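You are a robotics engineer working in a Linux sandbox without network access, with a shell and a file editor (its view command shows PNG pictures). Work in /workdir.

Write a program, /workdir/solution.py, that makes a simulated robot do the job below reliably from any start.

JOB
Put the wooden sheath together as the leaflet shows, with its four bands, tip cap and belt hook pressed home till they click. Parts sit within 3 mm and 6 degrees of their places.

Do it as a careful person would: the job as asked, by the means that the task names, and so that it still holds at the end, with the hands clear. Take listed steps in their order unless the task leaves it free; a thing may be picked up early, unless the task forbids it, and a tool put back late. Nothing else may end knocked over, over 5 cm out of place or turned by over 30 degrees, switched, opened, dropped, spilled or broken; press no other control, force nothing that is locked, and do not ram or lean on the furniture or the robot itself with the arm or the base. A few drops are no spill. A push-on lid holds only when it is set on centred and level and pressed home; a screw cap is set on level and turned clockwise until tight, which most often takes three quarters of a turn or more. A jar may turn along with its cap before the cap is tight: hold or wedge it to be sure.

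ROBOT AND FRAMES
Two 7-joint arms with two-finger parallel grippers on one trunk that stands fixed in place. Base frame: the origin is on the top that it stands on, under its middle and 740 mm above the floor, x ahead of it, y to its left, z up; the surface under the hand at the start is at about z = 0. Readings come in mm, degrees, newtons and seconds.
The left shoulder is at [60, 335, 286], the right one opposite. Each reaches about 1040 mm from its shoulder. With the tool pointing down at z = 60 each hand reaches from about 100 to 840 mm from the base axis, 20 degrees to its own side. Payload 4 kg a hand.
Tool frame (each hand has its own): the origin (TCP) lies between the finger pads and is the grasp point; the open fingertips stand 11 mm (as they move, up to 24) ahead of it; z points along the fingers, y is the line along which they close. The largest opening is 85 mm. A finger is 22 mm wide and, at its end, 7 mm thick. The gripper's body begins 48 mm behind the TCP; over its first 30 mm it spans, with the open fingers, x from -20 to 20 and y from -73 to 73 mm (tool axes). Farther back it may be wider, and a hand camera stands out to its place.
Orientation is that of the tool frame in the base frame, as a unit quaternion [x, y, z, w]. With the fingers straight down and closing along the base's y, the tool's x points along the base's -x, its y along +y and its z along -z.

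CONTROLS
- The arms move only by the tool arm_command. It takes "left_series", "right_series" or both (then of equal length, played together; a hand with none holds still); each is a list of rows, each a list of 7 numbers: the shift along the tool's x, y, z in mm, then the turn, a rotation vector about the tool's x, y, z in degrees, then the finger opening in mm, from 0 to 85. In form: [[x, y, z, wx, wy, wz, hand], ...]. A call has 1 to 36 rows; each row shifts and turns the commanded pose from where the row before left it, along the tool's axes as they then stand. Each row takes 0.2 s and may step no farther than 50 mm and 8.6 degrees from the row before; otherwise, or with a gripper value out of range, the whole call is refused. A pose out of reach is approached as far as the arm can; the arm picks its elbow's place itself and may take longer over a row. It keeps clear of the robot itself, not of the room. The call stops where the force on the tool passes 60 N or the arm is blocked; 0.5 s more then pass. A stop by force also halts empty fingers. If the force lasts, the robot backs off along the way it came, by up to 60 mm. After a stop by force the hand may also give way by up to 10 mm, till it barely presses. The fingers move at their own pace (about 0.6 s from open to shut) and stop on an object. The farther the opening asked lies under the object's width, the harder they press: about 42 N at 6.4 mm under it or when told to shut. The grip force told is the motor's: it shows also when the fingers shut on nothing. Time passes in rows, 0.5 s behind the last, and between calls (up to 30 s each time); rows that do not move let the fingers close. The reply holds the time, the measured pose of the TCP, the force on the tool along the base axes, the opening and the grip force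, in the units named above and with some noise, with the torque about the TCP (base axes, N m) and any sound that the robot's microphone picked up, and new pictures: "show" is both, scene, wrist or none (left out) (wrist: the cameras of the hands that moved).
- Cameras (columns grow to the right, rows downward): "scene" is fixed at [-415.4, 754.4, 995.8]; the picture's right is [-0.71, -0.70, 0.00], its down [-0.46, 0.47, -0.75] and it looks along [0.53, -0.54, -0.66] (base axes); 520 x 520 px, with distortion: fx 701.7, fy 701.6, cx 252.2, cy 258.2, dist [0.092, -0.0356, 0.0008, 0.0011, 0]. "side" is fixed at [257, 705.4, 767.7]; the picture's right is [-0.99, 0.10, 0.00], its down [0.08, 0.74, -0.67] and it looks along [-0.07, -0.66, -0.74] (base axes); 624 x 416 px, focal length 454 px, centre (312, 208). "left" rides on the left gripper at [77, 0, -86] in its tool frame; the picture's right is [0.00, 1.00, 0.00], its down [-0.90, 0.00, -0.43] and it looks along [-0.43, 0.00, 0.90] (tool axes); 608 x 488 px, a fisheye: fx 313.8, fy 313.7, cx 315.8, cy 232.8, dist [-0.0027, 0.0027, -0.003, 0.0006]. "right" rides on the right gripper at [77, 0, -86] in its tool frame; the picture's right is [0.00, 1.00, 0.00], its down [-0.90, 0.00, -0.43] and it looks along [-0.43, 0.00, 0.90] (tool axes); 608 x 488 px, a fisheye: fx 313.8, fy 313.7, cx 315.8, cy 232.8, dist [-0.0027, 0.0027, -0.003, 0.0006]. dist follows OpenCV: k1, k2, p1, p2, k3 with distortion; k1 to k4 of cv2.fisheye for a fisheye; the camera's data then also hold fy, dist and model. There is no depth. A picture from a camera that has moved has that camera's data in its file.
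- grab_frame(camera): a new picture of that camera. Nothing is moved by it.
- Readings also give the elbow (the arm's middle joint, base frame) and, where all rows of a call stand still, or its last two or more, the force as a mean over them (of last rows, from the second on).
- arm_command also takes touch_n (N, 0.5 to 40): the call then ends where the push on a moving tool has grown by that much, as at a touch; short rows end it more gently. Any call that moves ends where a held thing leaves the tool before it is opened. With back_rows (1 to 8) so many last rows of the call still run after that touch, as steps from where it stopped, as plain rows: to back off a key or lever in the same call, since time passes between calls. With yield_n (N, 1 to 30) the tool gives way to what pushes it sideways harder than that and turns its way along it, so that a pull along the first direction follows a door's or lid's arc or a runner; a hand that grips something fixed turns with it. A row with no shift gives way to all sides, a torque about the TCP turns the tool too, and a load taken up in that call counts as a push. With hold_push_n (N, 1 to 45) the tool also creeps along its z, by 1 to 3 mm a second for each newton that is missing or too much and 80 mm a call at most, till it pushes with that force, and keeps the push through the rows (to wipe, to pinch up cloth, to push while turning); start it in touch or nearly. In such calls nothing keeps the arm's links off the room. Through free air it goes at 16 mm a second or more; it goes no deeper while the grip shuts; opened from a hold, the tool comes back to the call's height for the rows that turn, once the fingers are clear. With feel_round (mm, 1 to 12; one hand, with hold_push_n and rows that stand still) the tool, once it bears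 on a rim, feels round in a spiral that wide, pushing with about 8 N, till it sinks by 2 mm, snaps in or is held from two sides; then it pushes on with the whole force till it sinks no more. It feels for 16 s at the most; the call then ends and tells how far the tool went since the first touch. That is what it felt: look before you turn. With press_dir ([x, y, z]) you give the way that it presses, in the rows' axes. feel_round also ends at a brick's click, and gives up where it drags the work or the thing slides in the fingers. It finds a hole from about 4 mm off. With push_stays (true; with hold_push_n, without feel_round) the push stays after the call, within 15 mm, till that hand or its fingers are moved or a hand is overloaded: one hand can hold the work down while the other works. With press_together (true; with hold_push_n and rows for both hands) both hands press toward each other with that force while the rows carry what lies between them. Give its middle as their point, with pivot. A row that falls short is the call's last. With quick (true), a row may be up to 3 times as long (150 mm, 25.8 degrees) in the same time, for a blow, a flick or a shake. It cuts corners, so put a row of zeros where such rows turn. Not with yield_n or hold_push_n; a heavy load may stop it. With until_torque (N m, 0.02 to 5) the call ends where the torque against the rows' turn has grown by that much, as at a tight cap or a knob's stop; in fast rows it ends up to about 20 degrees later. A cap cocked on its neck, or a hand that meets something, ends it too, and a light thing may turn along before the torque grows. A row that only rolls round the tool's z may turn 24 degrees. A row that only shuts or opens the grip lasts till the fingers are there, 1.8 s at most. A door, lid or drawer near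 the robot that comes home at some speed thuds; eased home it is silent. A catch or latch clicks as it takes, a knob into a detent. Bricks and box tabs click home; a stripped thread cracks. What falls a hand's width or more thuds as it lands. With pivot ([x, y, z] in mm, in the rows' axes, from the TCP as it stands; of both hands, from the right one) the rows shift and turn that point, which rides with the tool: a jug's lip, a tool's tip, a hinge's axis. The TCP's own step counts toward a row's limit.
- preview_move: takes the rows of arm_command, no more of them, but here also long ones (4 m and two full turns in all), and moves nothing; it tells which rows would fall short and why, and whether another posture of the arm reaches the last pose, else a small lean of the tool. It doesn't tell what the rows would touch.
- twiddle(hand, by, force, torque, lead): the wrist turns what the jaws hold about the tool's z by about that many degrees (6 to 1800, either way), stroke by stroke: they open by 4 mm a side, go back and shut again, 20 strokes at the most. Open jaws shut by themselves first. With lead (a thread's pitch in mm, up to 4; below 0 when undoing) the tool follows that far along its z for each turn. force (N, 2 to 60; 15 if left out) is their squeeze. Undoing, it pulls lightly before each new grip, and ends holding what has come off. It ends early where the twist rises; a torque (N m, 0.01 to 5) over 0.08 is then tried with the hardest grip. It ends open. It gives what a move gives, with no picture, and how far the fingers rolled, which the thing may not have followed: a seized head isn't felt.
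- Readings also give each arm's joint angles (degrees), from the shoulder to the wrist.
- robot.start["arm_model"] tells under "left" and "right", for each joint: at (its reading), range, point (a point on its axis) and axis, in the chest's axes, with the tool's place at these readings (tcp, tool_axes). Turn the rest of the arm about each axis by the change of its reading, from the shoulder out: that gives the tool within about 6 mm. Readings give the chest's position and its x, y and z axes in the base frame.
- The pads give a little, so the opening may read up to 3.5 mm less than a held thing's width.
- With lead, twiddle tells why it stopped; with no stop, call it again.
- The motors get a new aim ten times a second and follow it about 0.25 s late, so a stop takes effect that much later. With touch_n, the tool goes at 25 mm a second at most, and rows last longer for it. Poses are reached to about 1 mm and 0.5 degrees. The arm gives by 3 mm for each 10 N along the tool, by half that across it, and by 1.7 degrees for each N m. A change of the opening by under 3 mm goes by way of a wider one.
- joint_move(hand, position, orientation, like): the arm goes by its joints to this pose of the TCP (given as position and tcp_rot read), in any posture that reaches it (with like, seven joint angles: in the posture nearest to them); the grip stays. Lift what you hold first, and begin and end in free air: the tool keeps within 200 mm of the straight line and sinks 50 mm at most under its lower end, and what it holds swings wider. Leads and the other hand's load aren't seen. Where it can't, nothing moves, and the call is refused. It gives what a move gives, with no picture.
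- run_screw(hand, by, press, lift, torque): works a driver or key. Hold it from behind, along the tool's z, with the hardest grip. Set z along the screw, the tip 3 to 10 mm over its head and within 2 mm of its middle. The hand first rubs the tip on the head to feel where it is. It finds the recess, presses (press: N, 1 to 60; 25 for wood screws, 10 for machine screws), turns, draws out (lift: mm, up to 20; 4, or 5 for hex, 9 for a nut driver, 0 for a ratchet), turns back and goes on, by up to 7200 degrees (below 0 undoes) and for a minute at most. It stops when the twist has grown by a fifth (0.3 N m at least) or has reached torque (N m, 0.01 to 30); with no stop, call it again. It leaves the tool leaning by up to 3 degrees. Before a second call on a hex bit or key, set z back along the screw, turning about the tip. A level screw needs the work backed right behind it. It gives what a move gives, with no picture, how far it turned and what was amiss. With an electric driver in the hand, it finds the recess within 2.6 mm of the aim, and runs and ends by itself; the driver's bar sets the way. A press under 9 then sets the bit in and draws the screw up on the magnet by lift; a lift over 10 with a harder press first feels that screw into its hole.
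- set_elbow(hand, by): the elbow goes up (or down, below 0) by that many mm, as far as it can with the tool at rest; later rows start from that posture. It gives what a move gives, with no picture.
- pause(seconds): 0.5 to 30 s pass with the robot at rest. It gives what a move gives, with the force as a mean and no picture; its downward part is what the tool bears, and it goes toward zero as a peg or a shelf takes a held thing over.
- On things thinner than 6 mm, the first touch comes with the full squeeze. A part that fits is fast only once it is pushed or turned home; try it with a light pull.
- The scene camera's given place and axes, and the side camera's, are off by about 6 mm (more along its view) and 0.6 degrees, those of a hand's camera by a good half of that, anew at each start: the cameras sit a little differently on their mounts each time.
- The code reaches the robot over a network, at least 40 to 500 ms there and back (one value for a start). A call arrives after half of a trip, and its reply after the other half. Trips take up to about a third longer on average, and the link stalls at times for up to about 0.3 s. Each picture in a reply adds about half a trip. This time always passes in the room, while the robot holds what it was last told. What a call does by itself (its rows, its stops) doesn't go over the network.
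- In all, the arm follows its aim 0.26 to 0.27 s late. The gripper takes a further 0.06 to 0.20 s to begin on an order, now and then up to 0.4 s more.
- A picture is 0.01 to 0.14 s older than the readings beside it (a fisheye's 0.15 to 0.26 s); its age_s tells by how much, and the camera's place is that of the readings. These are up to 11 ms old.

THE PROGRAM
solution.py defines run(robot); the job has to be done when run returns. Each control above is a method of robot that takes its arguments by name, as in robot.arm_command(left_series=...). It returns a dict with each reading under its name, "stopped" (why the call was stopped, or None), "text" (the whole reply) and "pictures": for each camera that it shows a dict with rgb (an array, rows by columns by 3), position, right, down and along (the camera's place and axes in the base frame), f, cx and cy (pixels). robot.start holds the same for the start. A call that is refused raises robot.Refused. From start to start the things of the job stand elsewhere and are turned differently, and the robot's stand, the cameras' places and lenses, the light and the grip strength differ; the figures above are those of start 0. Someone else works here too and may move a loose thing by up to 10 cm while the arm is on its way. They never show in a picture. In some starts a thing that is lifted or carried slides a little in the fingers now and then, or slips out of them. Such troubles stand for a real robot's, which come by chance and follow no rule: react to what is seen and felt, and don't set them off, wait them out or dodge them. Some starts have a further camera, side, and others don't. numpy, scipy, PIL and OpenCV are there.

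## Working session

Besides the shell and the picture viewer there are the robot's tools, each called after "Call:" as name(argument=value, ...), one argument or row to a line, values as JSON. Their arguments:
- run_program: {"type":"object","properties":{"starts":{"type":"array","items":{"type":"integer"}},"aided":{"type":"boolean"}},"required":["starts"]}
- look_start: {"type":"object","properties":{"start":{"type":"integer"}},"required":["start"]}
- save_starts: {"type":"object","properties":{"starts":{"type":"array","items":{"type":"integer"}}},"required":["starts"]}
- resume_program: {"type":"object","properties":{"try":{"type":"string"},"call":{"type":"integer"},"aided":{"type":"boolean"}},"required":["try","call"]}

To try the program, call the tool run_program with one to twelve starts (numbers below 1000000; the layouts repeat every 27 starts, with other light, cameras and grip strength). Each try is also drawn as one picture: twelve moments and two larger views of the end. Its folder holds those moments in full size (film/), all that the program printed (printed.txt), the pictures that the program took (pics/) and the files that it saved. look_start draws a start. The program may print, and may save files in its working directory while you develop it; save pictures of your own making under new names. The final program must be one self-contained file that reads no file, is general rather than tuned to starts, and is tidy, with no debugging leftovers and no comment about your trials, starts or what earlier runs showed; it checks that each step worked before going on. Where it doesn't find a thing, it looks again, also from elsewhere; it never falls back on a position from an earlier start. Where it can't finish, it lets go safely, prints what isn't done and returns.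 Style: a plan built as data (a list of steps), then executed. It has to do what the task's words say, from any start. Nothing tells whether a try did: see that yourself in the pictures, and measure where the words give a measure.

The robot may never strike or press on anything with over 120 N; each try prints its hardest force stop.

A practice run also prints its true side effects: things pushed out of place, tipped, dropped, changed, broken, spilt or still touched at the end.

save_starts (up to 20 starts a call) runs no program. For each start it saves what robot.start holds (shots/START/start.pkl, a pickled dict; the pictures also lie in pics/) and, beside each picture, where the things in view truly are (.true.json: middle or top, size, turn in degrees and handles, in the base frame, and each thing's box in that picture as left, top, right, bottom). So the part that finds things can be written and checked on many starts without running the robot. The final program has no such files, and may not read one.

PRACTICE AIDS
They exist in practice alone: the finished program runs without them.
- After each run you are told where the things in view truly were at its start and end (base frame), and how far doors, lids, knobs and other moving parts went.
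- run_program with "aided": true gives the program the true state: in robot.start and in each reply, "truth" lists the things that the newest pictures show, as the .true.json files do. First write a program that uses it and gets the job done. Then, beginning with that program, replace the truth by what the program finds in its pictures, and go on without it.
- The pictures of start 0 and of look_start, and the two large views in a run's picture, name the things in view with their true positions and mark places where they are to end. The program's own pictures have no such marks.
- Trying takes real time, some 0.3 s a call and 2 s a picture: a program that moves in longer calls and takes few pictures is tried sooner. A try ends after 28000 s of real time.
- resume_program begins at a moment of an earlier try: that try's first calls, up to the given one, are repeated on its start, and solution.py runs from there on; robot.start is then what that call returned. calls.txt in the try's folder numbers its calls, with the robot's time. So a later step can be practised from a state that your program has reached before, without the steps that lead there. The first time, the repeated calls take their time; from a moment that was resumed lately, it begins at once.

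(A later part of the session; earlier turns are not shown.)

```bash
cd /workdir; wc -l src/*.py; cat build.sh; cat src/80_banding.py
```

```text
    23 src/00_head.py
   111 src/10_geometry.py
   174 src/20_shapes.py
   193 src/30_views.py
   178 src/40_finding.py
   331 src/50_arms.py
    87 src/55_holds.py
   132 src/60_bench.py
   226 src/65_survey.py
   314 src/70_handling.py
   144 src/75_joining.py
   320 src/80_banding.py
   151 src/90_plan.py
  2384 total
#!/bin/bash
# usage: build.sh [dev tail ...]
cd /workdir
python - "$@" <<'P'
import glob,sys
text='\n\n\n'.join(open(f).read().strip('\n') for f in sorted(glob.glob('src/*.py')))+'\n'
open('dev/lib.py','w').write(text)
open('solution.py','w').write(text+''.join('\n\n'+open(f).read() for f in sys.argv[1:]))
P
python -c "import solution" 
# ---------------------------------------------------------------- bands and cap: one hand holds the sheath, the other slides them on

TIP_X, TIP_Z = 335.0, 9.9
CAP_ENTRY_Z = 8.0       # the cap has little play and only the tip's upper edge is rounded to lead it in, so it is aimed low
# For each part: where its origin is when it is home (x, z), how far its leading edge is ahead of that, and where the sheath is held.
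BRASS_SEATS = {BANDS[0]: (77.5, 14.2, 7.5, 42), BANDS[1]: (142.5, 13.3, 7.5, 106), BANDS[2]: (207.5, 12.4, 7.5, 166),
               BANDS[3]: (267.5, 11.5, 7.5, 166), CAP: (315.0, 10.6, 0.0, 166)}
BALANCED_X = 106        # held nearer to the mouth than this, the sheath tips in the fingers
WAITING_X = 180.0       # where the first band is left while the sheath is taken anew by its mouth
LIFTS = 14.0, 45.0
BUTT = grip_pose((-16, 0, 0.5), 0, 0, 0)    # the shut fingers, upright behind the mouth


def holder_hold(x):
    """The hand leans toward the mouth, away from the other one."""
    return Hold(low_corner(x, 1.5, 0, WORK_LEAN, wood_width(x)), wood_width(x))


def stand_costs(bench, room, holder, poses):
    """What it costs to work on the sheath at each of some poses, with this hand holding it and the arms not crossed."""
    needs = [(holder, holder_hold(x).pose, wood_width(x)) for x in (42, 106, 166)] + [(holder, BUTT, 0)] * (not bench.brass[0].home)
    places = [(shape, x, z + 1.5) for shape, (x, z, _, _) in BRASS_SEATS.items()] + [(BANDS[0], TIP_X + 25, TIP_Z + LIFTS[1])]
    needs += [(holder.other, shift(x, 0, z) @ HOLDS[shape][0].pose, HOLDS[shape][0].width) for shape, x, z in places]
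    askew = np.abs(wrap(heading(poses) + 90 * holder.side))
    costs = np.where(askew < 50, askew / 100 + np.abs(wrap(heading(poses) - heading(bench.body.pose))) / 150, np.inf)
    for hand, tool, _ in needs:
        able = np.flatnonzero(np.isfinite(costs))
        costs[able[~room.in_reach(hand.side, poses[able] @ tool) | (wrist_of(poses[able] @ tool)[:, 0] < 180)]] = np.inf
    able = np.flatnonzero(np.isfinite(costs))
    costs[able[room.gap(placed(poses[able], thinned(SHEATH.skin, 12))) < -2]] = np.inf
    for hand, tool, width in needs:
        able = np.flatnonzero(np.isfinite(costs))
        costs[able] += grasp_costs(bench, room, hand, poses[able] @ tool, width)[0] / 3
    return costs + norm(placed(poses, SHEATH.middle[None])[:, 0] - bench.body.middle) / 500


def best_stands(bench, room):
    """The easiest poses for working on the sheath, and what the very best costs."""
    spots, yaws = table_grid((460, 0), 260, 20).reshape(-1, 3), np.arange(-180, 180, 10)
    poses = np.array([shift(*spot) for spot in spots])[:, None] @ np.array([turn(z=yaw) @ SHEATH.rests[0] for yaw in yaws])
    poses = poses.reshape(-1, 4, 4)
    costs = np.min([stand_costs(bench, room, hand, poses) for hand in bench.hands], 0)
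    return [poses[i] for i in np.argsort(costs)[:8] if costs[i] < costs.min() + 0.3], costs.min()


def clear_stand(bench):
    """Move one thing out of the best place for working on the sheath; tells whether that could be done."""
    for pose in best_stands(bench, bench.room(bare=True))[0][:1]:
        line = placed(pose, [(x, 0, 0) for x in range(-30, 440, 15)])
        in_the_way = [thing for thing in bench.loose() if thing is not bench.body and gap_to(thing, line) < 65]
        return any(move_away(bench, thing, line, 75) for thing in sorted(in_the_way, key=lambda thing: gap_to(thing, line)))
    return False


def holder_of(bench):
    """The hand on the side of the sheath's mouth."""
    return bench.hands[int(heading(bench.body.pose) > 0)]


def cost_here(bench):
    return stand_costs(bench, bench.room(bench.body), holder_of(bench), bench.body.pose[None])[0]


def choose_stand(bench):
    """Carry the sheath to where both hands can work on it, unless it lies about as well already.

    Till a band is on, it would come apart in a fall; so if a good place is free from the start, the bare back goes there.
    """
    body = bench.body
    locate(bench, body)
    poses, cost = best_stands(bench, bench.room(body))
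    if cost_here(bench) > cost + 0.8 and (body.shape is SHEATH or cost < 2.5):
        carry(bench, body, poses)
    bench.stand_chosen = True


def find_holder(bench):
    """The hand that is to hold the sheath, once that lies where both hands can work on it."""
    for _ in range(5):
        locate(bench, bench.body)
        if bench.stand_chosen and np.isfinite(cost_here(bench)):
            return holder_of(bench)
        choose_stand(bench)
        if np.isinf(cost_here(bench)) and not clear_stand(bench):
            break
    raise Trouble("no place was found where both hands can work on the sheath")


def grasp_at(bench, hand, thing, hold):
    """The grasp of a thing where it lies on the table, be it the sheath or a part on it."""
    costs, openings = grasp_costs(bench, bench.room(bench.body), hand, (thing.pose @ hold.pose)[None], hold.width)
    return Grasp(hand, hold, thing.pose, openings[0], costs[0])


def place_on_sheath(bench, part):
    return (inverse(bench.body.pose) @ part.pose)[:3, 3]


def slide(bench, worker, x, z, y=0.0, **how):
    """Move the held part to a place on the sheath; tells whether it was stopped."""
    return worker.move(bench.body.pose @ shift(x, y, z) @ inverse(worker.load.seat), **how)


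def check_loads(bench):
    if not all(hand.has_load() for hand in bench.hands if hand.load):
        raise Trouble("something slipped out of the fingers")


def slide_along(bench, worker, x, z):
    """Slide the held part along the sheath; where it catches on an edge, back off and try a little to the side."""
    part = worker.load
    way = np.sign(x - place_on_sheath(bench, part)[0])
    for dy, dz in ((0, 0), (0, 1), (0, -1.2), (1, 0.5), (-1, 0.5), (0, -2.4), (0, 2), (2, 0), (-2, 0), (0, -3.6), (0, 3.5)):
        if dy or dz:
            slide(bench, worker, place_on_sheath(bench, part)[0] - 4 * way, z + dz, dy, step=2)
        stopped = slide(bench, worker, x, z + dz, dy, step=5, touch_n=5)
        check_loads(bench)
        if (x - place_on_sheath(bench, part)[0]) * way < (1 if stopped else 5):
            return
    raise Trouble(f"the {part.shape.name} is stuck on the sheath")


def shove(bench, worker, force):
    """Push the held part toward the mouth till it resists with this force, or pull if that is below 0; tells whether it resisted."""
    worker.ease()
    way = -np.sign(force) * bench.body.pose[:3, 0]
    stopped = worker.move(shift(*(1.3 * abs(force) + (10 if force > 0 else 3)) * way) @ worker.tool, 0.8, touch_n=abs(force))
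    check_loads(bench)
    return bool(stopped)


def push_home(bench, worker):
    """Press the held part against its seat till it clicks; one that has clicked before need only stand a light pull."""
    part, rig, clicks = worker.load, bench.rig, bench.rig.clicks
    x, z, _, _ = BRASS_SEATS[part.shape]
    if place_on_sheath(bench, part)[0] > x + 9:
        slide_along(bench, worker, x + 4, z)
    for force in (6, 9):
        if rig.clicks == clicks:
            shove(bench, worker, force)
        if rig.clicks > clicks or (part.clicked and shove(bench, worker, -3)):
            part.clicked, part.home, part.pulled = True, True, rig.clicks == clicks
            return


def on_sheath(bench, part, margin=10.0):
    if part not in bench.brass:
        return False
    x, y, z = place_on_sheath(bench, part)
    return 60 < x < TIP_X - margin and abs(y) < 10 and abs(z - 12) < 10


def leave_on_sheath(bench, worker):
    part = worker.load
    x, z, _, _ = BRASS_SEATS[part.shape]
    let_go(worker, worker.width + 12, bench.body)
    part.seat = shift(x if part.home else max(part.seat[0, 3], x), 0, z)


def lay_down(bench):
    """Lower the sheath gently to where it lay, together with a loose part that a hand may hold on it, and draw both hands clear."""
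    body, worker = bench.body, bench.body.carrier.other
    if worker.load and worker.load.home:
        leave_on_sheath(bench, worker)
    hands = [hand for hand in bench.hands if hand.load is body or on_sheath(bench, hand.load)]
    floor = 1.8 if any(hand.load is not body for hand in hands) else rest_height(bench, body)
    back = np.clip((body.carrier.grasp.pose - body.pose)[:2, 3], -10, 10)
    for aside, stop, step in ((back, floor + 4, 6.0), ((0, 0), floor - 1, 0.7)):
        gripped_at = placed(inverse(body.pose), body.carrier.tool[:3, 3])[0]
        move = np.r_[aside, min(stop - placed(body.pose, (gripped_at, 0, 0))[2], -0.01)]
        steps = np.linspace(0, move, int(np.ceil(norm(move) / step)) + 1)[1:]
        if bench.rig.play({hand: np.array([shift(*each) @ hand.tool for each in steps]) for hand in hands}, touch_n=7):
            break
    body.ride(None)
    for hand in sorted(hands, key=lambda hand: hand.load is body):
        if hand.load is body:
            let_go(hand, hand.width + 12)
        else:
            leave_on_sheath(bench, hand)
    body.pose = shift(*body.pose[:2, 3], floor) @ turn(z=heading(body.pose))
    rise_together(bench, [hand for hand in bench.hands if hand in hands or not hand.load], HOVER, 12)


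def rise_together(bench, hands, by, step):
    heights = np.linspace(0, by, int(np.ceil(by / step)) + 1)[1:]
    bench.rig.play({hand: np.array([shift(z=z) @ hand.tool for z in heights]) for hand in hands}, still=1)


def thread(bench, part):
    """Bring a band or the cap over the tip of the lifted sheath, and home if the holding hand leaves room for that."""
    body = bench.body
    locate(bench, part)
    holder = find_holder(bench)
    look_over(bench)
    if not all(earlier.home for earlier in bench.brass[:bench.brass.index(part)]):
        return
    worker, hold = holder.other, HOLDS[part.shape][0]
    x, z, lead, held_at = BRASS_SEATS[part.shape]
    ends = [Grasp(hand, each, part.pose, cost=0.0 if (hand, each) == (worker, hold) else np.inf)
            for hand, each in itertools.product(bench.hands, HOLDS[part.shape])]
    fetch(bench, part, ends)
    before_tip = shift(TIP_X + lead + 12, 0, TIP_Z)
    bench.hover(worker, shift(z=LIFTS[1]) @ body.pose @ before_tip @ hold.pose)
    room = bench.room(body)
    low = shift(z=LIFTS[0]) @ body.pose @ before_tip
    clear = room.gap(placed(low, part.shape.skin)) > 3 and min(room.hand_gaps(low @ hold.pose, hold.width, hold.width)) > 3
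    take(bench, body, grasp_at(bench, holder, body, holder_hold(max(held_at, BALANCED_X))))
    lift(holder, LIFTS[0] if clear else LIFTS[1])
    if worker.move(body.pose @ before_tip @ inverse(part.seat), 10, still=1, touch_n=5):
        raise Trouble(f"the {part.shape.name} met something before the tip")
    views = [holder.picture(), worker.picture()]
    look_in_hand(bench, holder, views)
    look_in_hand(bench, worker, views[1:])
    entry = TIP_Z if lead else CAP_ENTRY_Z
    worker.settle(body.pose @ shift(TIP_X + lead + 4, 0, entry) @ inverse(part.seat), step=5)
    slide_along(bench, worker, TIP_X + lead - 8, entry)
    if lead:
        slide_along(bench, worker, TIP_X + lead - 16, z + 0.3)
    if held_at < BALANCED_X:
        bench.squared = False
        slide_along(bench, worker, WAITING_X, z + 0.3)
    else:
        push_home(bench, worker)
    lay_down(bench)


def take_both(bench, part, held_at, height):
    """Take hold of the sheath and of a part that is on it, and lift them; gives the hand that has the part."""
    body, holder = bench.body, find_holder(bench)
    worker, hold = holder.other, HOLDS[part.shape][0]
    look_over(bench)
    if part.carrier is not body:
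        raise Trouble(f"the {part.shape.name} is not on the sheath")
    take(bench, body, grasp_at(bench, holder, body, holder_hold(held_at)))
    worker.grasp = grasp_at(bench, worker, part, hold)
    worker.opening = worker.grasp.opening
    bench.hover(worker, worker.grasp.tool)
    close_on(bench, worker, part, hold)
    part.ride(worker)
    worker.load, worker.gripped = part, worker.width
    rise_together(bench, bench.hands, height, min(height / 2, 6))
    check_loads(bench)
    return worker


def square_halves(bench):
    """The front has some play on its pegs, and the first band holds only where the halves lie flush.

    So that band is pressed home while the halves are free to slide, and butt with their mouth against the other hand's fingers.
    """
    body, band = bench.body, bench.brass[0]
    x, z, _, held_at = BRASS_SEATS[band.shape]
    worker = take_both(bench, band, held_at, 1.5)
    if place_on_sheath(bench, band)[0] > x + 6:
        slide_along(bench, worker, x + 4, z)
    holder, butt = worker.other, body.pose @ BUTT
    let_go(holder, holder.width + 12, worker)
    holder.rise(HOVER, 12)
    holder.opening = 0.0
    if holder.move(shift(z=HOVER) @ butt, 15, still=2) or holder.move(butt, 5, touch_n=4):
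        raise Trouble("the fingers met something behind the sheath's mouth")
    push_home(bench, worker)
    body.pose = body.pose @ shift(place_on_sheath(bench, band)[0] - x)
    bench.squared = True
    lay_down(bench)


def press(bench, part):
    """Press home a part that is on the sheath; one that will not click is taken off again."""
    x, z, _, held_at = BRASS_SEATS[part.shape]
    worker = take_both(bench, part, held_at, 1.5)
    push_home(bench, worker)
    if not part.home:
        slide_along(bench, worker, max(x + 4, WAITING_X), z)
    lay_down(bench)
    if not part.home:
        take_off(bench, part)


def take_off(bench, part):
    """A part fits only one way round, which does not show; so put it aside, to be threaded the next way."""
    _, z, lead, held_at = BRASS_SEATS[part.shape]
    worker = take_both(bench, part, max(held_at, BALANCED_X), LIFTS[1])
    slide_along(bench, worker, TIP_X + lead + 15, z)
    lay_down(bench)
    stow(bench, worker)
    part.pose = part.pose @ part.shape.looks[-1 - part.turnings % 2]
    part.clicked, part.turnings = False, part.turnings + 1


def brass_along(view, pose, xs):
    """How much the sheath's top looks like brass at some places along it: yellower than the wood, or white with a glint."""
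    heights = np.interp(xs, (77, 325), (29.5, 22))
    strip = placed(pose, [np.c_[xs, np.full(len(xs), y), heights] for y in range(-10, 11, 2)])
    tones = [view.sample(np.ascontiguousarray(tone), strip) for tone in view.tones]
    red, yellow, light = (tone - np.median(tone[:, xs < 300]) for tone in tones)
    brass = np.maximum(ramp(yellow, 0.04, 0.16), ramp(red, -0.04, -0.1) * ramp(light, 0, 0.1) * grown(ramp(yellow, 0.1, 0.2), 12))
    return closed(brass.astype(np.float32), 3).mean(0)


def look_over(bench):
    """Find where along the sheath each brass part is, and whether the hook stands in its slot."""
    body, view, xs = bench.body, look_at_body(bench), np.arange(50, 400, 0.5)
    brass = brass_along(view, body.pose, xs)
    for part in [part for part in bench.brass[::-1] if part.carrier is body]:
        (x, z, lead, _), half = BRASS_SEATS[part.shape], round(np.ptp(part.shape.points[:, 0]))
        match = np.convolve(brass, np.r_[np.full(6, -1 / 12), np.full(2 * half + 1, 0.5 / half), np.full(6, -1 / 12)], "same")
        places = xs - part.shape.middle[0]
        likely = 0.17 * (np.abs(places - x - 0.5) < 1.6)        # where glints blur a part's ends, its seat is the best guess
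        best = np.where((places > x - 4) & (places - lead < TIP_X), match + likely, 0).argmax()
        if match[best] > 0.25:
            brass[max(best - half, 0):] = 0
            part.home = part.home and (part.pulled or places[best] < x + 3)
            part.seat = shift(x if part.home else max(places[best] - 0.5, x), 0, z)
        elif not part.home:
            part.lose()
    if bench.hook.carrier is body:
        right, high = (likeness(view, HOOK, shift(z=z) @ bench.hook.pose, 1)[0] for z in (0, 8))
        if right < (0.2 if bench.hook.home else max(high, 0.3)):
            bench.hook.lose()
```

```bash
cd /workdir; cat src/70_handling.py; cat src/90_plan.py
```

```text
# ---------------------------------------------------------------- taking things up and putting them down

EASY_REACH = np.array([400.0, 0.0, 0.0])


@dataclass(eq=False)
class Grasp:
    """A hand with one of a thing's holds, where the thing has a certain pose."""
    hand: Hand
    hold: Hold
    pose: np.ndarray
    opening: float = WIDE_OPEN
    cost: float = 0.0

    @property
    def tool(self):
        return self.pose @ self.hold.pose


def grasp_costs(bench, room, hand, tools, width):
    """What it costs to have a hand at each tool pose, round something so wide, and how far to open it there."""
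    costs, openings = np.full(len(tools), np.inf), np.full(len(tools), width + 16)
    able = np.flatnonzero((tools[:, 2, 2] < -0.48) & (np.abs(tools[:, 2, 1]) < 0.6))
    able = able[room.in_reach(hand.side, tools[able]) & room.in_reach(hand.side, shift(z=HOVER) @ tools[able])]
    effort = strain(hand.side, tools[able]) + 0.3 * (hand is not bench.active)
    marks = circle(60, 3) @ np.eye(2, 3)
    for other, tool, price in bench.setbacks:
        effort += price * (other is hand) * (norm(placed(tools[able], marks) - placed(tool, marks)).max(-1) < 25)
    for slack, price, if_close in ((16, 0.0, 3.0), (8, 1.0, 1.5)) if len(able) else ():
        narrow, wide, body = room.hand_gaps(tools[able], width + slack, width)
        cost = np.where((narrow > 0.2) & (body > 2), effort + price + if_close * (wide < 0) + ramp(body, 20, 0), np.inf)
        better = cost < costs[able]
        costs[able[better]], openings[able[better]] = cost[better], width + slack
    return costs, openings


def grasp_table(bench, room, shape, poses, pairs=None):
    """The easiest grasp for each hand and hold (the rows) at each of some poses (the columns), with the other arm parked."""
    turned, table = np.array(poses)[:, None] @ np.array(shape.twins), []
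    for hand, hold in pairs or itertools.product(bench.hands, HOLDS[shape]):
        tools = (turned @ hold.pose).reshape(-1, 4, 4)
        costs, openings = grasp_costs(bench, room, hand, tools, hold.width)
        across = np.isfinite(costs) & (hand.side * wrist_of(tools)[:, 1] < 0)
        if across.any():
            gaps = bench.parked_arms[hand.other].gap(hand.side, shift(z=HOVER) @ tools[across], hold.width + 16)
            costs[across] += np.where(gaps > 10, 2 * ramp(gaps, 50, 10), np.inf)
        costs, openings = costs.reshape(turned.shape[:2]), openings.reshape(turned.shape[:2])
        table.append([Grasp(hand, hold, turned[i, j], openings[i, j], costs[i, j] + hold.cost / 2) for i, j in enumerate(costs.argmin(1))])
    return table


def costs_of(grasps):
    return np.vectorize(lambda grasp: grasp.cost, otypes=[float])(grasps)


def ends_at(bench, thing, goals):
    """For each hand and hold, the easiest grasp with which a thing can be left at one of some poses."""
    ends = [min(row, key=lambda grasp: grasp.cost) for row in grasp_table(bench, bench.room(thing), thing.shape, goals)]
    return [replace(end, cost=np.inf) if end.hold.rough else end for end in ends]


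def ways_to_lie(shape):
    """A shape's steady rests, with each of its sides up that can be."""
    rests = []
    for rest in (rest @ shift(*shape.middle) @ look @ shift(*-shape.middle) for rest in shape.rests[:3] for look in shape.looks):
        if not any(np.allclose((rest @ twin)[2], other[2]) for twin in shape.twins for other in rests):
            rests.append(rest)
    return rests


def stations(room, shape, rests=None):
    """Poses on clear parts of the table's middle at which a thing may be put down for a while."""
    grid, poses = table_grid((420, 0), 240, 30).reshape(-1, 3), []
    clear = cv2.distanceTransform((room.heights[0] == 0).astype(np.uint8), cv2.DIST_L2, 3)[tuple((grid[:, :2] - room.CORNER).astype(int).T)]
    worth = np.minimum(clear, 70) - 0.08 * norm(grid - (380, 0, 0)) - 1000 * (room.wall_gap(grid) < 150)
    for _ in range(5):
        spot = grid[worth.argmax()]
        worth -= 500 * (norm(grid - spot) < 110)
        poses += [shift(*spot) @ turn(z=yaw) @ rest for rest in rests or ways_to_lie(shape) for yaw in YAWS[::2]]
    poses = np.array(poses)
    return poses[room.gap(placed(poses, shape.skin)) > -0.5]


def plan_move(bench, thing, ends):
    """The grasp to take a thing with and the one to leave it with: one of its ends, or a station on the way there. None if there is no way."""
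    room = bench.room(thing)
    for graze in (0, 2):
        takes = [row[0] for row in grasp_table(bench, bench.room(thing, graze), thing.shape, [thing.pose])]
        if np.isfinite(costs_of(takes).min()):
            break
    else:
        return None
    puts, values = list(ends), costs_of(ends)
    if (costs_of(takes) + values).min() > 7 and len(poses := stations(room, thing.shape)):
        table = grasp_table(bench, room, thing.shape, poses)
        costs = costs_of(table)
        for _ in range(4):
            by_way_of = costs + (costs + values[:, None]).min(0) + 3
            for row in np.flatnonzero(by_way_of.min(1) < values):
                values[row], puts[row] = by_way_of[row].min(), table[row][by_way_of[row].argmin()]
    totals = costs_of(takes) + values
    return None if np.isinf(totals.min()) else (takes[totals.argmin()], puts[totals.argmin()])


def close_on(bench, hand, thing, hold):
    """Come down on a thing from over it and grip it."""
    tool = thing.pose @ hold.pose
    if hand.move(shift(z=16) @ tool, 10, touch_n=5) or hand.settle(shift(z=15) @ tool, 1.0) or hand.move(shift(z=1.5) @ tool, 5, touch_n=5):
        bench.setbacks.append((hand, tool, 5))
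        raise Trouble(f"the fingers met something on their way to the {thing.shape.name}")
    hand.settle(tool, 0.7)
    hand.grip(0.0)
    if abs(hand.width - hold.width + 0.5) > 2.5:
        if not mix_up(bench, thing, hand.width - hold.width) and not thing.carrier:
            thing.lose()
        raise Trouble(f"the fingers hold {hand.width:.0f} mm of the {thing.shape.name}, not {hold.width:.0f}")


def mix_up(bench, thing, excess):
    """A band that is a size or two off in the fingers is another of the bands; tells whether the two were swapped."""
    size = BANDS.index(thing.shape) - round(excess / 5) if thing.shape in BANDS else -1
    if not 0 <= size < len(BANDS) or thing.carrier or (other := bench.brass[size]).carrier or other is thing:
        return False
    thing.seat, thing.lost, other.seat, other.lost = other.seat, other.lost, thing.seat, thing.lost
    return True


def take(bench, thing, grasp):
    """Look at a thing from close over it and grip it; the fingers centre it."""
    hand, thing.pose = grasp.hand, grasp.pose
    hand.opening = grasp.opening
    bench.hover(hand, grasp.tool)
    thing.misses += 1
    confirm(bench, thing, hand.picture(), lengthwise=thing.shape is not SHEATH)
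    moved = norm(thing.middle - placed(grasp.pose, thing.shape.middle))
    if moved > 10:
        raise Trouble(f"the {thing.shape.name} has shifted")
    if moved > 2:
        hand.move(shift(z=HOVER) @ thing.pose @ grasp.hold.pose)
    close_on(bench, hand, thing, grasp.hold)
    thing.ride(hand)
    thing.seat = from_six(to_six(thing.seat @ grasp.hold.pose) * (1, 0, 1, 0, 1, 0)) @ inverse(grasp.hold.pose)
    hand.load, hand.gripped, hand.grasp, thing.misses = thing, hand.width, grasp, 0


def lift(hand, by):
    if hand.rise(min(by, 6.0), 3) or hand.rise(by - 6, 12, still=1) or not hand.has_load():
        raise Trouble(f"the {hand.load.shape.name} did not come up")


def look_in_hand(bench, hand, views):
    """Find how a thing sits in the fingers. A far slide is hard to see, so it is believed only where it fits clearly better."""
    thing = hand.load
    others = [other for other in bench.known() if other.carrier and other is not thing]
    pose, support = fit(thing.shape, thing.pose, views, (0.5, 0.03, 0.1, 0.03, 1.0, 0.1), others=others, axes=hand.tool)
    if thing.shape in (FRONT, HOOK):
        slid = fit(thing.shape, thing.pose, views, (3, 0.2, 3, 0.2, 4, 0.2), (8, 5, 3, 2, 2), others, hand.tool)
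        pose, support = slid if slid[1] > support + 0.08 else (pose, support)
    if not hand.has_load() or (support < 0.25 and thing.shape is not PEG):
        raise Trouble(f"the {thing.shape.name} does not sit in the fingers as it should")
    if support > 0.3:
        thing.pose = pose


def let_go(hand, opening, carrier=None):
    """Open the fingers by degrees, so that the thing gets no jolt."""
    steps = hand.width + np.array([-3.1, 0, 3.1])
    hand.grip(*steps[steps > 3.1], max(opening, hand.width + 6.2))
    thing, hand.load = hand.load, None
    thing.ride(carrier)


def put_down(bench, grasp):
    hand, thing, pose = grasp.hand, grasp.hand.load, grasp.pose.copy()
    if thing is bench.body:
        pose[2, 3] = rest_height(bench, thing)
    tool = pose @ inverse(thing.seat)
    bench.hover(hand, tool)
    if not hand.move(shift(z=4) @ tool, 10, touch_n=4):
        hand.settle(shift(z=3.5) @ tool, 1.0)
        hand.move(shift(z=-1 if thing is bench.body else -0.3) @ tool, 0.7, touch_n=6 if thing.shape.colour == "wood" else 2)
    if not hand.has_load() or hand.tool[2, 3] > tool[2, 3] + 8:
        raise Trouble(f"the {thing.shape.name} did not get down to the table")
    let_go(hand, grasp.opening)
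    thing.pose = pose
    hand.rise(HOVER, 12)


def fetch(bench, thing, ends):
    """Get a thing into a hand, held as one of its ends needs, which is given; on the way it may be put down and taken anew."""
    for _ in range(12):
        if (thing.misses > 2 and thing is not bench.body) or not (move := plan_move(bench, thing, ends)):
            break
        first, last = move
        try:
            take(bench, thing, first)
        except NoWay:
            continue
        lift(first.hand, HOVER)
        if last in ends:
            return last
        put_down(bench, last)
    bench.blocked = thing
    raise Trouble(f"no way was found to move the {thing.shape.name}")


def carry(bench, thing, goals):
    put_down(bench, fetch(bench, thing, ends_at(bench, thing, goals)))


def stow(bench, hand, rests=None):
    """Put the held thing down on a clear part of the table."""
    room, shape = bench.room(hand.load), hand.load.shape
    grasps = grasp_table(bench, room, shape, stations(room, shape, rests), [(hand, hand.grasp.hold)])[0]
    put_down(bench, min(grasps, key=lambda grasp: grasp.cost))


def gap_to(thing, points):
    return norm(placed(thing.pose, thing.shape.skin)[:, None] - points).min()


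def rest_of(thing):
    """A thing's pose if it lay as it does now, but on the table at the origin."""
    return shift(*-thing.middle[:2], -placed(thing.pose, thing.shape.points)[:, 2].min()) @ thing.pose


def move_away(bench, thing, points, distance):
    """Carry a thing to the nearest free place that is this far from some points; tells whether there was a way."""
    room, steps, skin = bench.room(thing), table_grid((0, 0), 180, 15).reshape(-1, 3), thinned(thing.shape.skin, 8)
    spot, rest = thing.middle[:2], rest_of(thing)
    poses = np.array([shift(*step[:2] + spot) @ turn(z=yaw) @ rest for step in steps for yaw in (0, -20, 20)])
    skins = placed(poses, skin)
    free = (room.gap(skins) > -0.5) & (room.wall_gap(skins).min(1) > 100) & (cKDTree(points).query(skins)[0].min(1) > distance)
    effort = norm(skins - placed(thing.pose, skin)).max(1) + 0.6 * norm(skins.mean(1) - EASY_REACH)
    goals = poses[free][np.argsort(effort[free])[:12]]
    if not len(goals) or not plan_move(bench, thing, ends_at(bench, thing, goals)):
        return False
    carry(bench, thing, goals)
    return True


def clear_round(bench, thing):
    """Move the nearest thing that can be moved away from another; tells whether there was one."""
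    spot = thing.middle[None]
    near = [other for other in bench.loose() if other is not thing and gap_to(other, spot) < (70 if thing.misses <= 2 else 30)]
    for other in sorted(near, key=lambda other: gap_to(other, spot)):
        place = placed(other.pose, other.shape.skin)
        if move_away(bench, other, spot, max(gap_to(other, spot) + 25, 50)):
            if other.shape is SHEATH:       # which may have to go back there to be worked on
                move_away(bench, thing, place, 80)
            return True
    return False


def snatch(bench, thing):
    """Grip a small thing askew, as an arm best can, and put it down in easy reach; tells whether there was a way."""
    points, holds = placed(thing.pose, thing.shape.points), []
    yaws = YAWS[:1] if thing.shape is PEG and abs(thing.pose[2, 2]) > 0.9 else YAWS
    for yaw, lean, depth in itertools.product(yaws, (0, 30, -30, -45, -52, -60), (6, 2)):
        width = np.ptp(points @ turn(z=yaw)[:3, 1])
        tool = shift(*thing.middle[:2]) @ turn(z=yaw) @ centred(lean * depth / 60, max(thing.middle[2] - depth, 0.6), 0, lean, width)
        holds.append(Hold(inverse(thing.pose) @ tool, width, width / 5 + 6 - depth))
    grasps = grasp_table(bench, bench.room(thing), thing.shape, [thing.pose], itertools.product(bench.hands, holds))
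    grasp = min((row[0] for row in grasps), key=lambda grasp: grasp.cost)
    if np.isinf(grasp.cost):
        return False
    hand, thing.pose = grasp.hand, grasp.pose
    hand.opening, rest = grasp.opening, rest_of(thing)
    bench.hover(hand, grasp.tool)
    hand.move(grasp.tool, 5, touch_n=5)
    hand.grip(0.0)
    thing.ride(hand)
    hand.load, hand.gripped, hand.grasp = thing, HOLDS[PEG][0].width, grasp      # whatever is as wide as a peg counts as held
    lift(hand, HOVER)
    stow(bench, hand, [rest])
    thing.lose()
    return True


def nudge(bench, thing):
    """Push a thing a little way toward free room with the shut fingers, so that it comes to lie anew; tells whether there was a way."""
    points, options = placed(thing.pose, thing.shape.skin), []
    rooms, low, high = [bench.room()] + [bench.room(thing)] * 3, points[:, 2].min(), points[:, 2].max()
    pushers = np.array([centred(0, max(0.6 * high + 0.4 * low - 2, 1.5), yaw, lean, 0) for yaw in YAWS[::2] for lean in (0, -30, 30, -55)])
    for way, hand in itertools.product(circle(1) @ np.eye(2, 3), bench.hands):
        far = norm(thing.middle + 35 * way - EASY_REACH)
        if rooms[1].gap(points + 35 * way, wide=False) > -1 and far < max(norm(thing.middle - EASY_REACH) + 5, 450):
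            starts = shift(*thing.middle * (1, 1, 0) - (((thing.middle - points) @ way).max() + 20) * way) @ pushers
            costs = np.max([grasp_costs(bench, room, hand, shift(*15 * k * way) @ starts, 0)[0] for k, room in enumerate(rooms)], 0)
            costs += 2 * (1 + starts[:, 2, 2]) + far / 20 + (rooms[1].gap(points + 50 * way) < -1)
            options.append((costs.min(), hand, starts[costs.argmin()], way))
    cost, hand, start, way = min(options, key=lambda option: option[0], default=(np.inf,) * 4)
    if np.isinf(cost):
        return False
    hand.opening = 0.0
    bench.hover(hand, start)
    if not hand.move(start, 8, touch_n=4):
        hand.move(shift(*45 * way) @ start, 5, touch_n=8)
    hand.rise(HOVER, 12)
    thing.lose()
    return True


def make_room(bench):
    """Help the fingers get at a thing; each time, another remedy is tried first."""
    thing = bench.blocked
    remedies = [clear_round] + [snatch] * (thing.shape.colour != "wood") + [nudge] * (thing is not bench.body)
    try:
        for _ in remedies:
            thing.remedies += 1
            if remedies[(thing.remedies - 1) % len(remedies)](bench, thing):
                return
    finally:
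        thing.misses = 0
# ---------------------------------------------------------------- the plan

MOST_TRIES = 10     # of one step


@dataclass
class Step:
    name: str
    done: callable
    action: callable
    tries: int = 0


def inspect(bench):
    look_over(bench)
    bench.inspected = all(part.home for part in (*bench.brass, bench.hook))


def make_plan(bench):
    """The leaflet's steps in their order, each with the test that tells whether it is done."""
    def pegs_in():
        return sum(peg.carrier is bench.body for peg in bench.pegs)

    def back_is_laden():
        return any(peg.middle[2] > BACK_HEIGHT for peg in bench.pegs if peg in bench.loose())

    plan = [Step("find the leaflet", lambda: bench.wall is not None, find_room),
            Step("look the table over", lambda: bench.surveyed, survey)]
    plan += [Step("have the front at hand", lambda: bench.front not in bench.things or lies_flat(bench.front), clear_back),
             Step("lay the work where both hands get at it", lambda: bench.stand_chosen or back_is_laden(), choose_stand)]
    plan += [Step(f"put peg {count} in", lambda count=count: pegs_in() >= count, set_peg) for count in (1, 2, 3, 4)]
    plan += [Step("lay the front on the pegs", lambda: bench.body.shape is SHEATH, set_front)]
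    for part in bench.brass:
        name = part.shape.name
        plan += [Step(f"slide {name} on", lambda part=part: part.carrier is bench.body, functools.partial(thread, part=part))]
        plan += [Step(f"square the halves with {name}", lambda: bench.squared, square_halves)] * (part is bench.brass[0])
        plan += [Step(f"press {name} home", lambda part=part: part.home, functools.partial(press, part=part))]
    return plan + [Step("put the belt hook in", lambda: bench.hook.carrier is bench.body, set_hook),
                   Step("press the belt hook home", lambda: bench.hook.home, press_hook),
                   Step("check the finished sheath", lambda: bench.inspected, inspect)]


def note_drops(bench):
    """Account for what has slipped out of the fingers."""
    for hand in bench.hands:
        if hand.load:
            hand.grip(0.0)
        if hand.load and not hand.has_load():
            thing, hand.load = hand.load, None
            if on_sheath(bench, thing):
                thing.ride(bench.body)
            elif thing is bench.body and on_sheath(bench, hand.other.load):
                thing.ride(hand.other)
            else:
                thing.lose()


def set_aside(bench, hand):
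    """Put the held thing back where it was taken from if that is clear, else on a clear spot, or failing that down where it is."""
    thing = hand.load
    try:
        if bench.room(thing).gap(placed(hand.grasp.pose, thing.shape.skin), wide=False) > -3:
            put_down(bench, hand.grasp)
        else:
            stow(bench, hand)
    except Trouble:
        hand.rise(-max(placed(thing.pose, thing.shape.points)[:, 2].min(), 0), 5, touch_n=4)
        let_go(hand, min(hand.width + 14, WIDE_OPEN))
        thing.lose()
        hand.rise(HOVER, 12)


def free_hands(bench):
    """After trouble: leave on the table whatever the hands hold, and draw them clear."""
    note_drops(bench)
    for hand in bench.hands:
        if not hand.load:
            hand.grip(hand.opening or min(hand.width + 14, WIDE_OPEN))
            hand.rise(max(70 - hand.tool[2, 3], 0), 12)
        elif on_sheath(bench, hand.load, -25) and not on_sheath(bench, hand.load):
            hand.move(shift(*35 * bench.body.pose[:3, 0]) @ hand.tool, 5, touch_n=10)
    if any(on_sheath(bench, hand.load) for hand in bench.hands):
        lay_down(bench)
    for hand in sorted(bench.hands, key=lambda hand: hand.load is not bench.body):
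        if hand.load:
            set_aside(bench, hand)


def note_parting(bench):
    """A sheath that has gone astray before any band was on it may have come apart, so it is put together anew."""
    body = bench.body
    if body.lost and body.shape is SHEATH and not any(part.carrier is body for part in bench.brass):
        body.shape = BACK
        bench.front.lose()
        bench.things += [bench.front, *bench.pegs]


def start_afresh(bench):
    """Trust no place any more, and look the table over again."""
    bench.doubted = [thing for thing in bench.known() if not thing.carrier]
    for thing in bench.doubted:
        thing.lost = True
    bench.surveyed = bench.stand_chosen = False


def heed_pops(bench, pops):
    """A pop means that some part has come loose, so the parts are pressed again till a click has made up for it."""
    clicked = [part for part in (*bench.brass, bench.hook) if part.clicked]
    all_fast = bench.rig.clicks - bench.rig.pops == len(clicked)
    for part in clicked:
        part.home = all_fast or (part.home and bench.rig.pops == pops)
    bench.inspected &= bench.rig.pops == pops


def attempt(bench, name, action):
    """Tells whether an action went through without trouble."""
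    try:
        action(bench)
    except Exception as trouble:
        print(f"{name}: {trouble}")
        return False
    return True


def recover(bench, failures):
    """Get ready to try a step again, after so many failures in a row."""
    if not attempt(bench, "free the hands", free_hands):
        attempt(bench, "free the hands", free_hands)
    if bench.blocked and not attempt(bench, "make room", make_room):
        attempt(bench, "free the hands", free_hands)
    bench.blocked = None
    note_parting(bench)
    if failures % 3 == 0:
        start_afresh(bench)


def run(robot):
    bench, failures = Bench(robot), 0
    plan = make_plan(bench)
    while (step := next((step for step in plan if not step.done()), None)) and step.tries < MOST_TRIES:
        step.tries, clicks, pops = step.tries + 1, bench.rig.clicks, bench.rig.pops
        attempt(bench, "unwind the arms", Bench.unwind)
        failures = 0 if attempt(bench, step.name, step.action) else failures + 1
        if failures:
            recover(bench, failures)
        if (bench.rig.clicks, bench.rig.pops) != (clicks, pops):
            heed_pops(bench, pops)
    for hand in bench.hands:
        hand.rise(max(150 - hand.tool[2, 3], 0))
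    left = [step.name for step in plan if not step.done()]
    print("Not done: " + ", ".join(left) if left else "The sheath is put together.")
```

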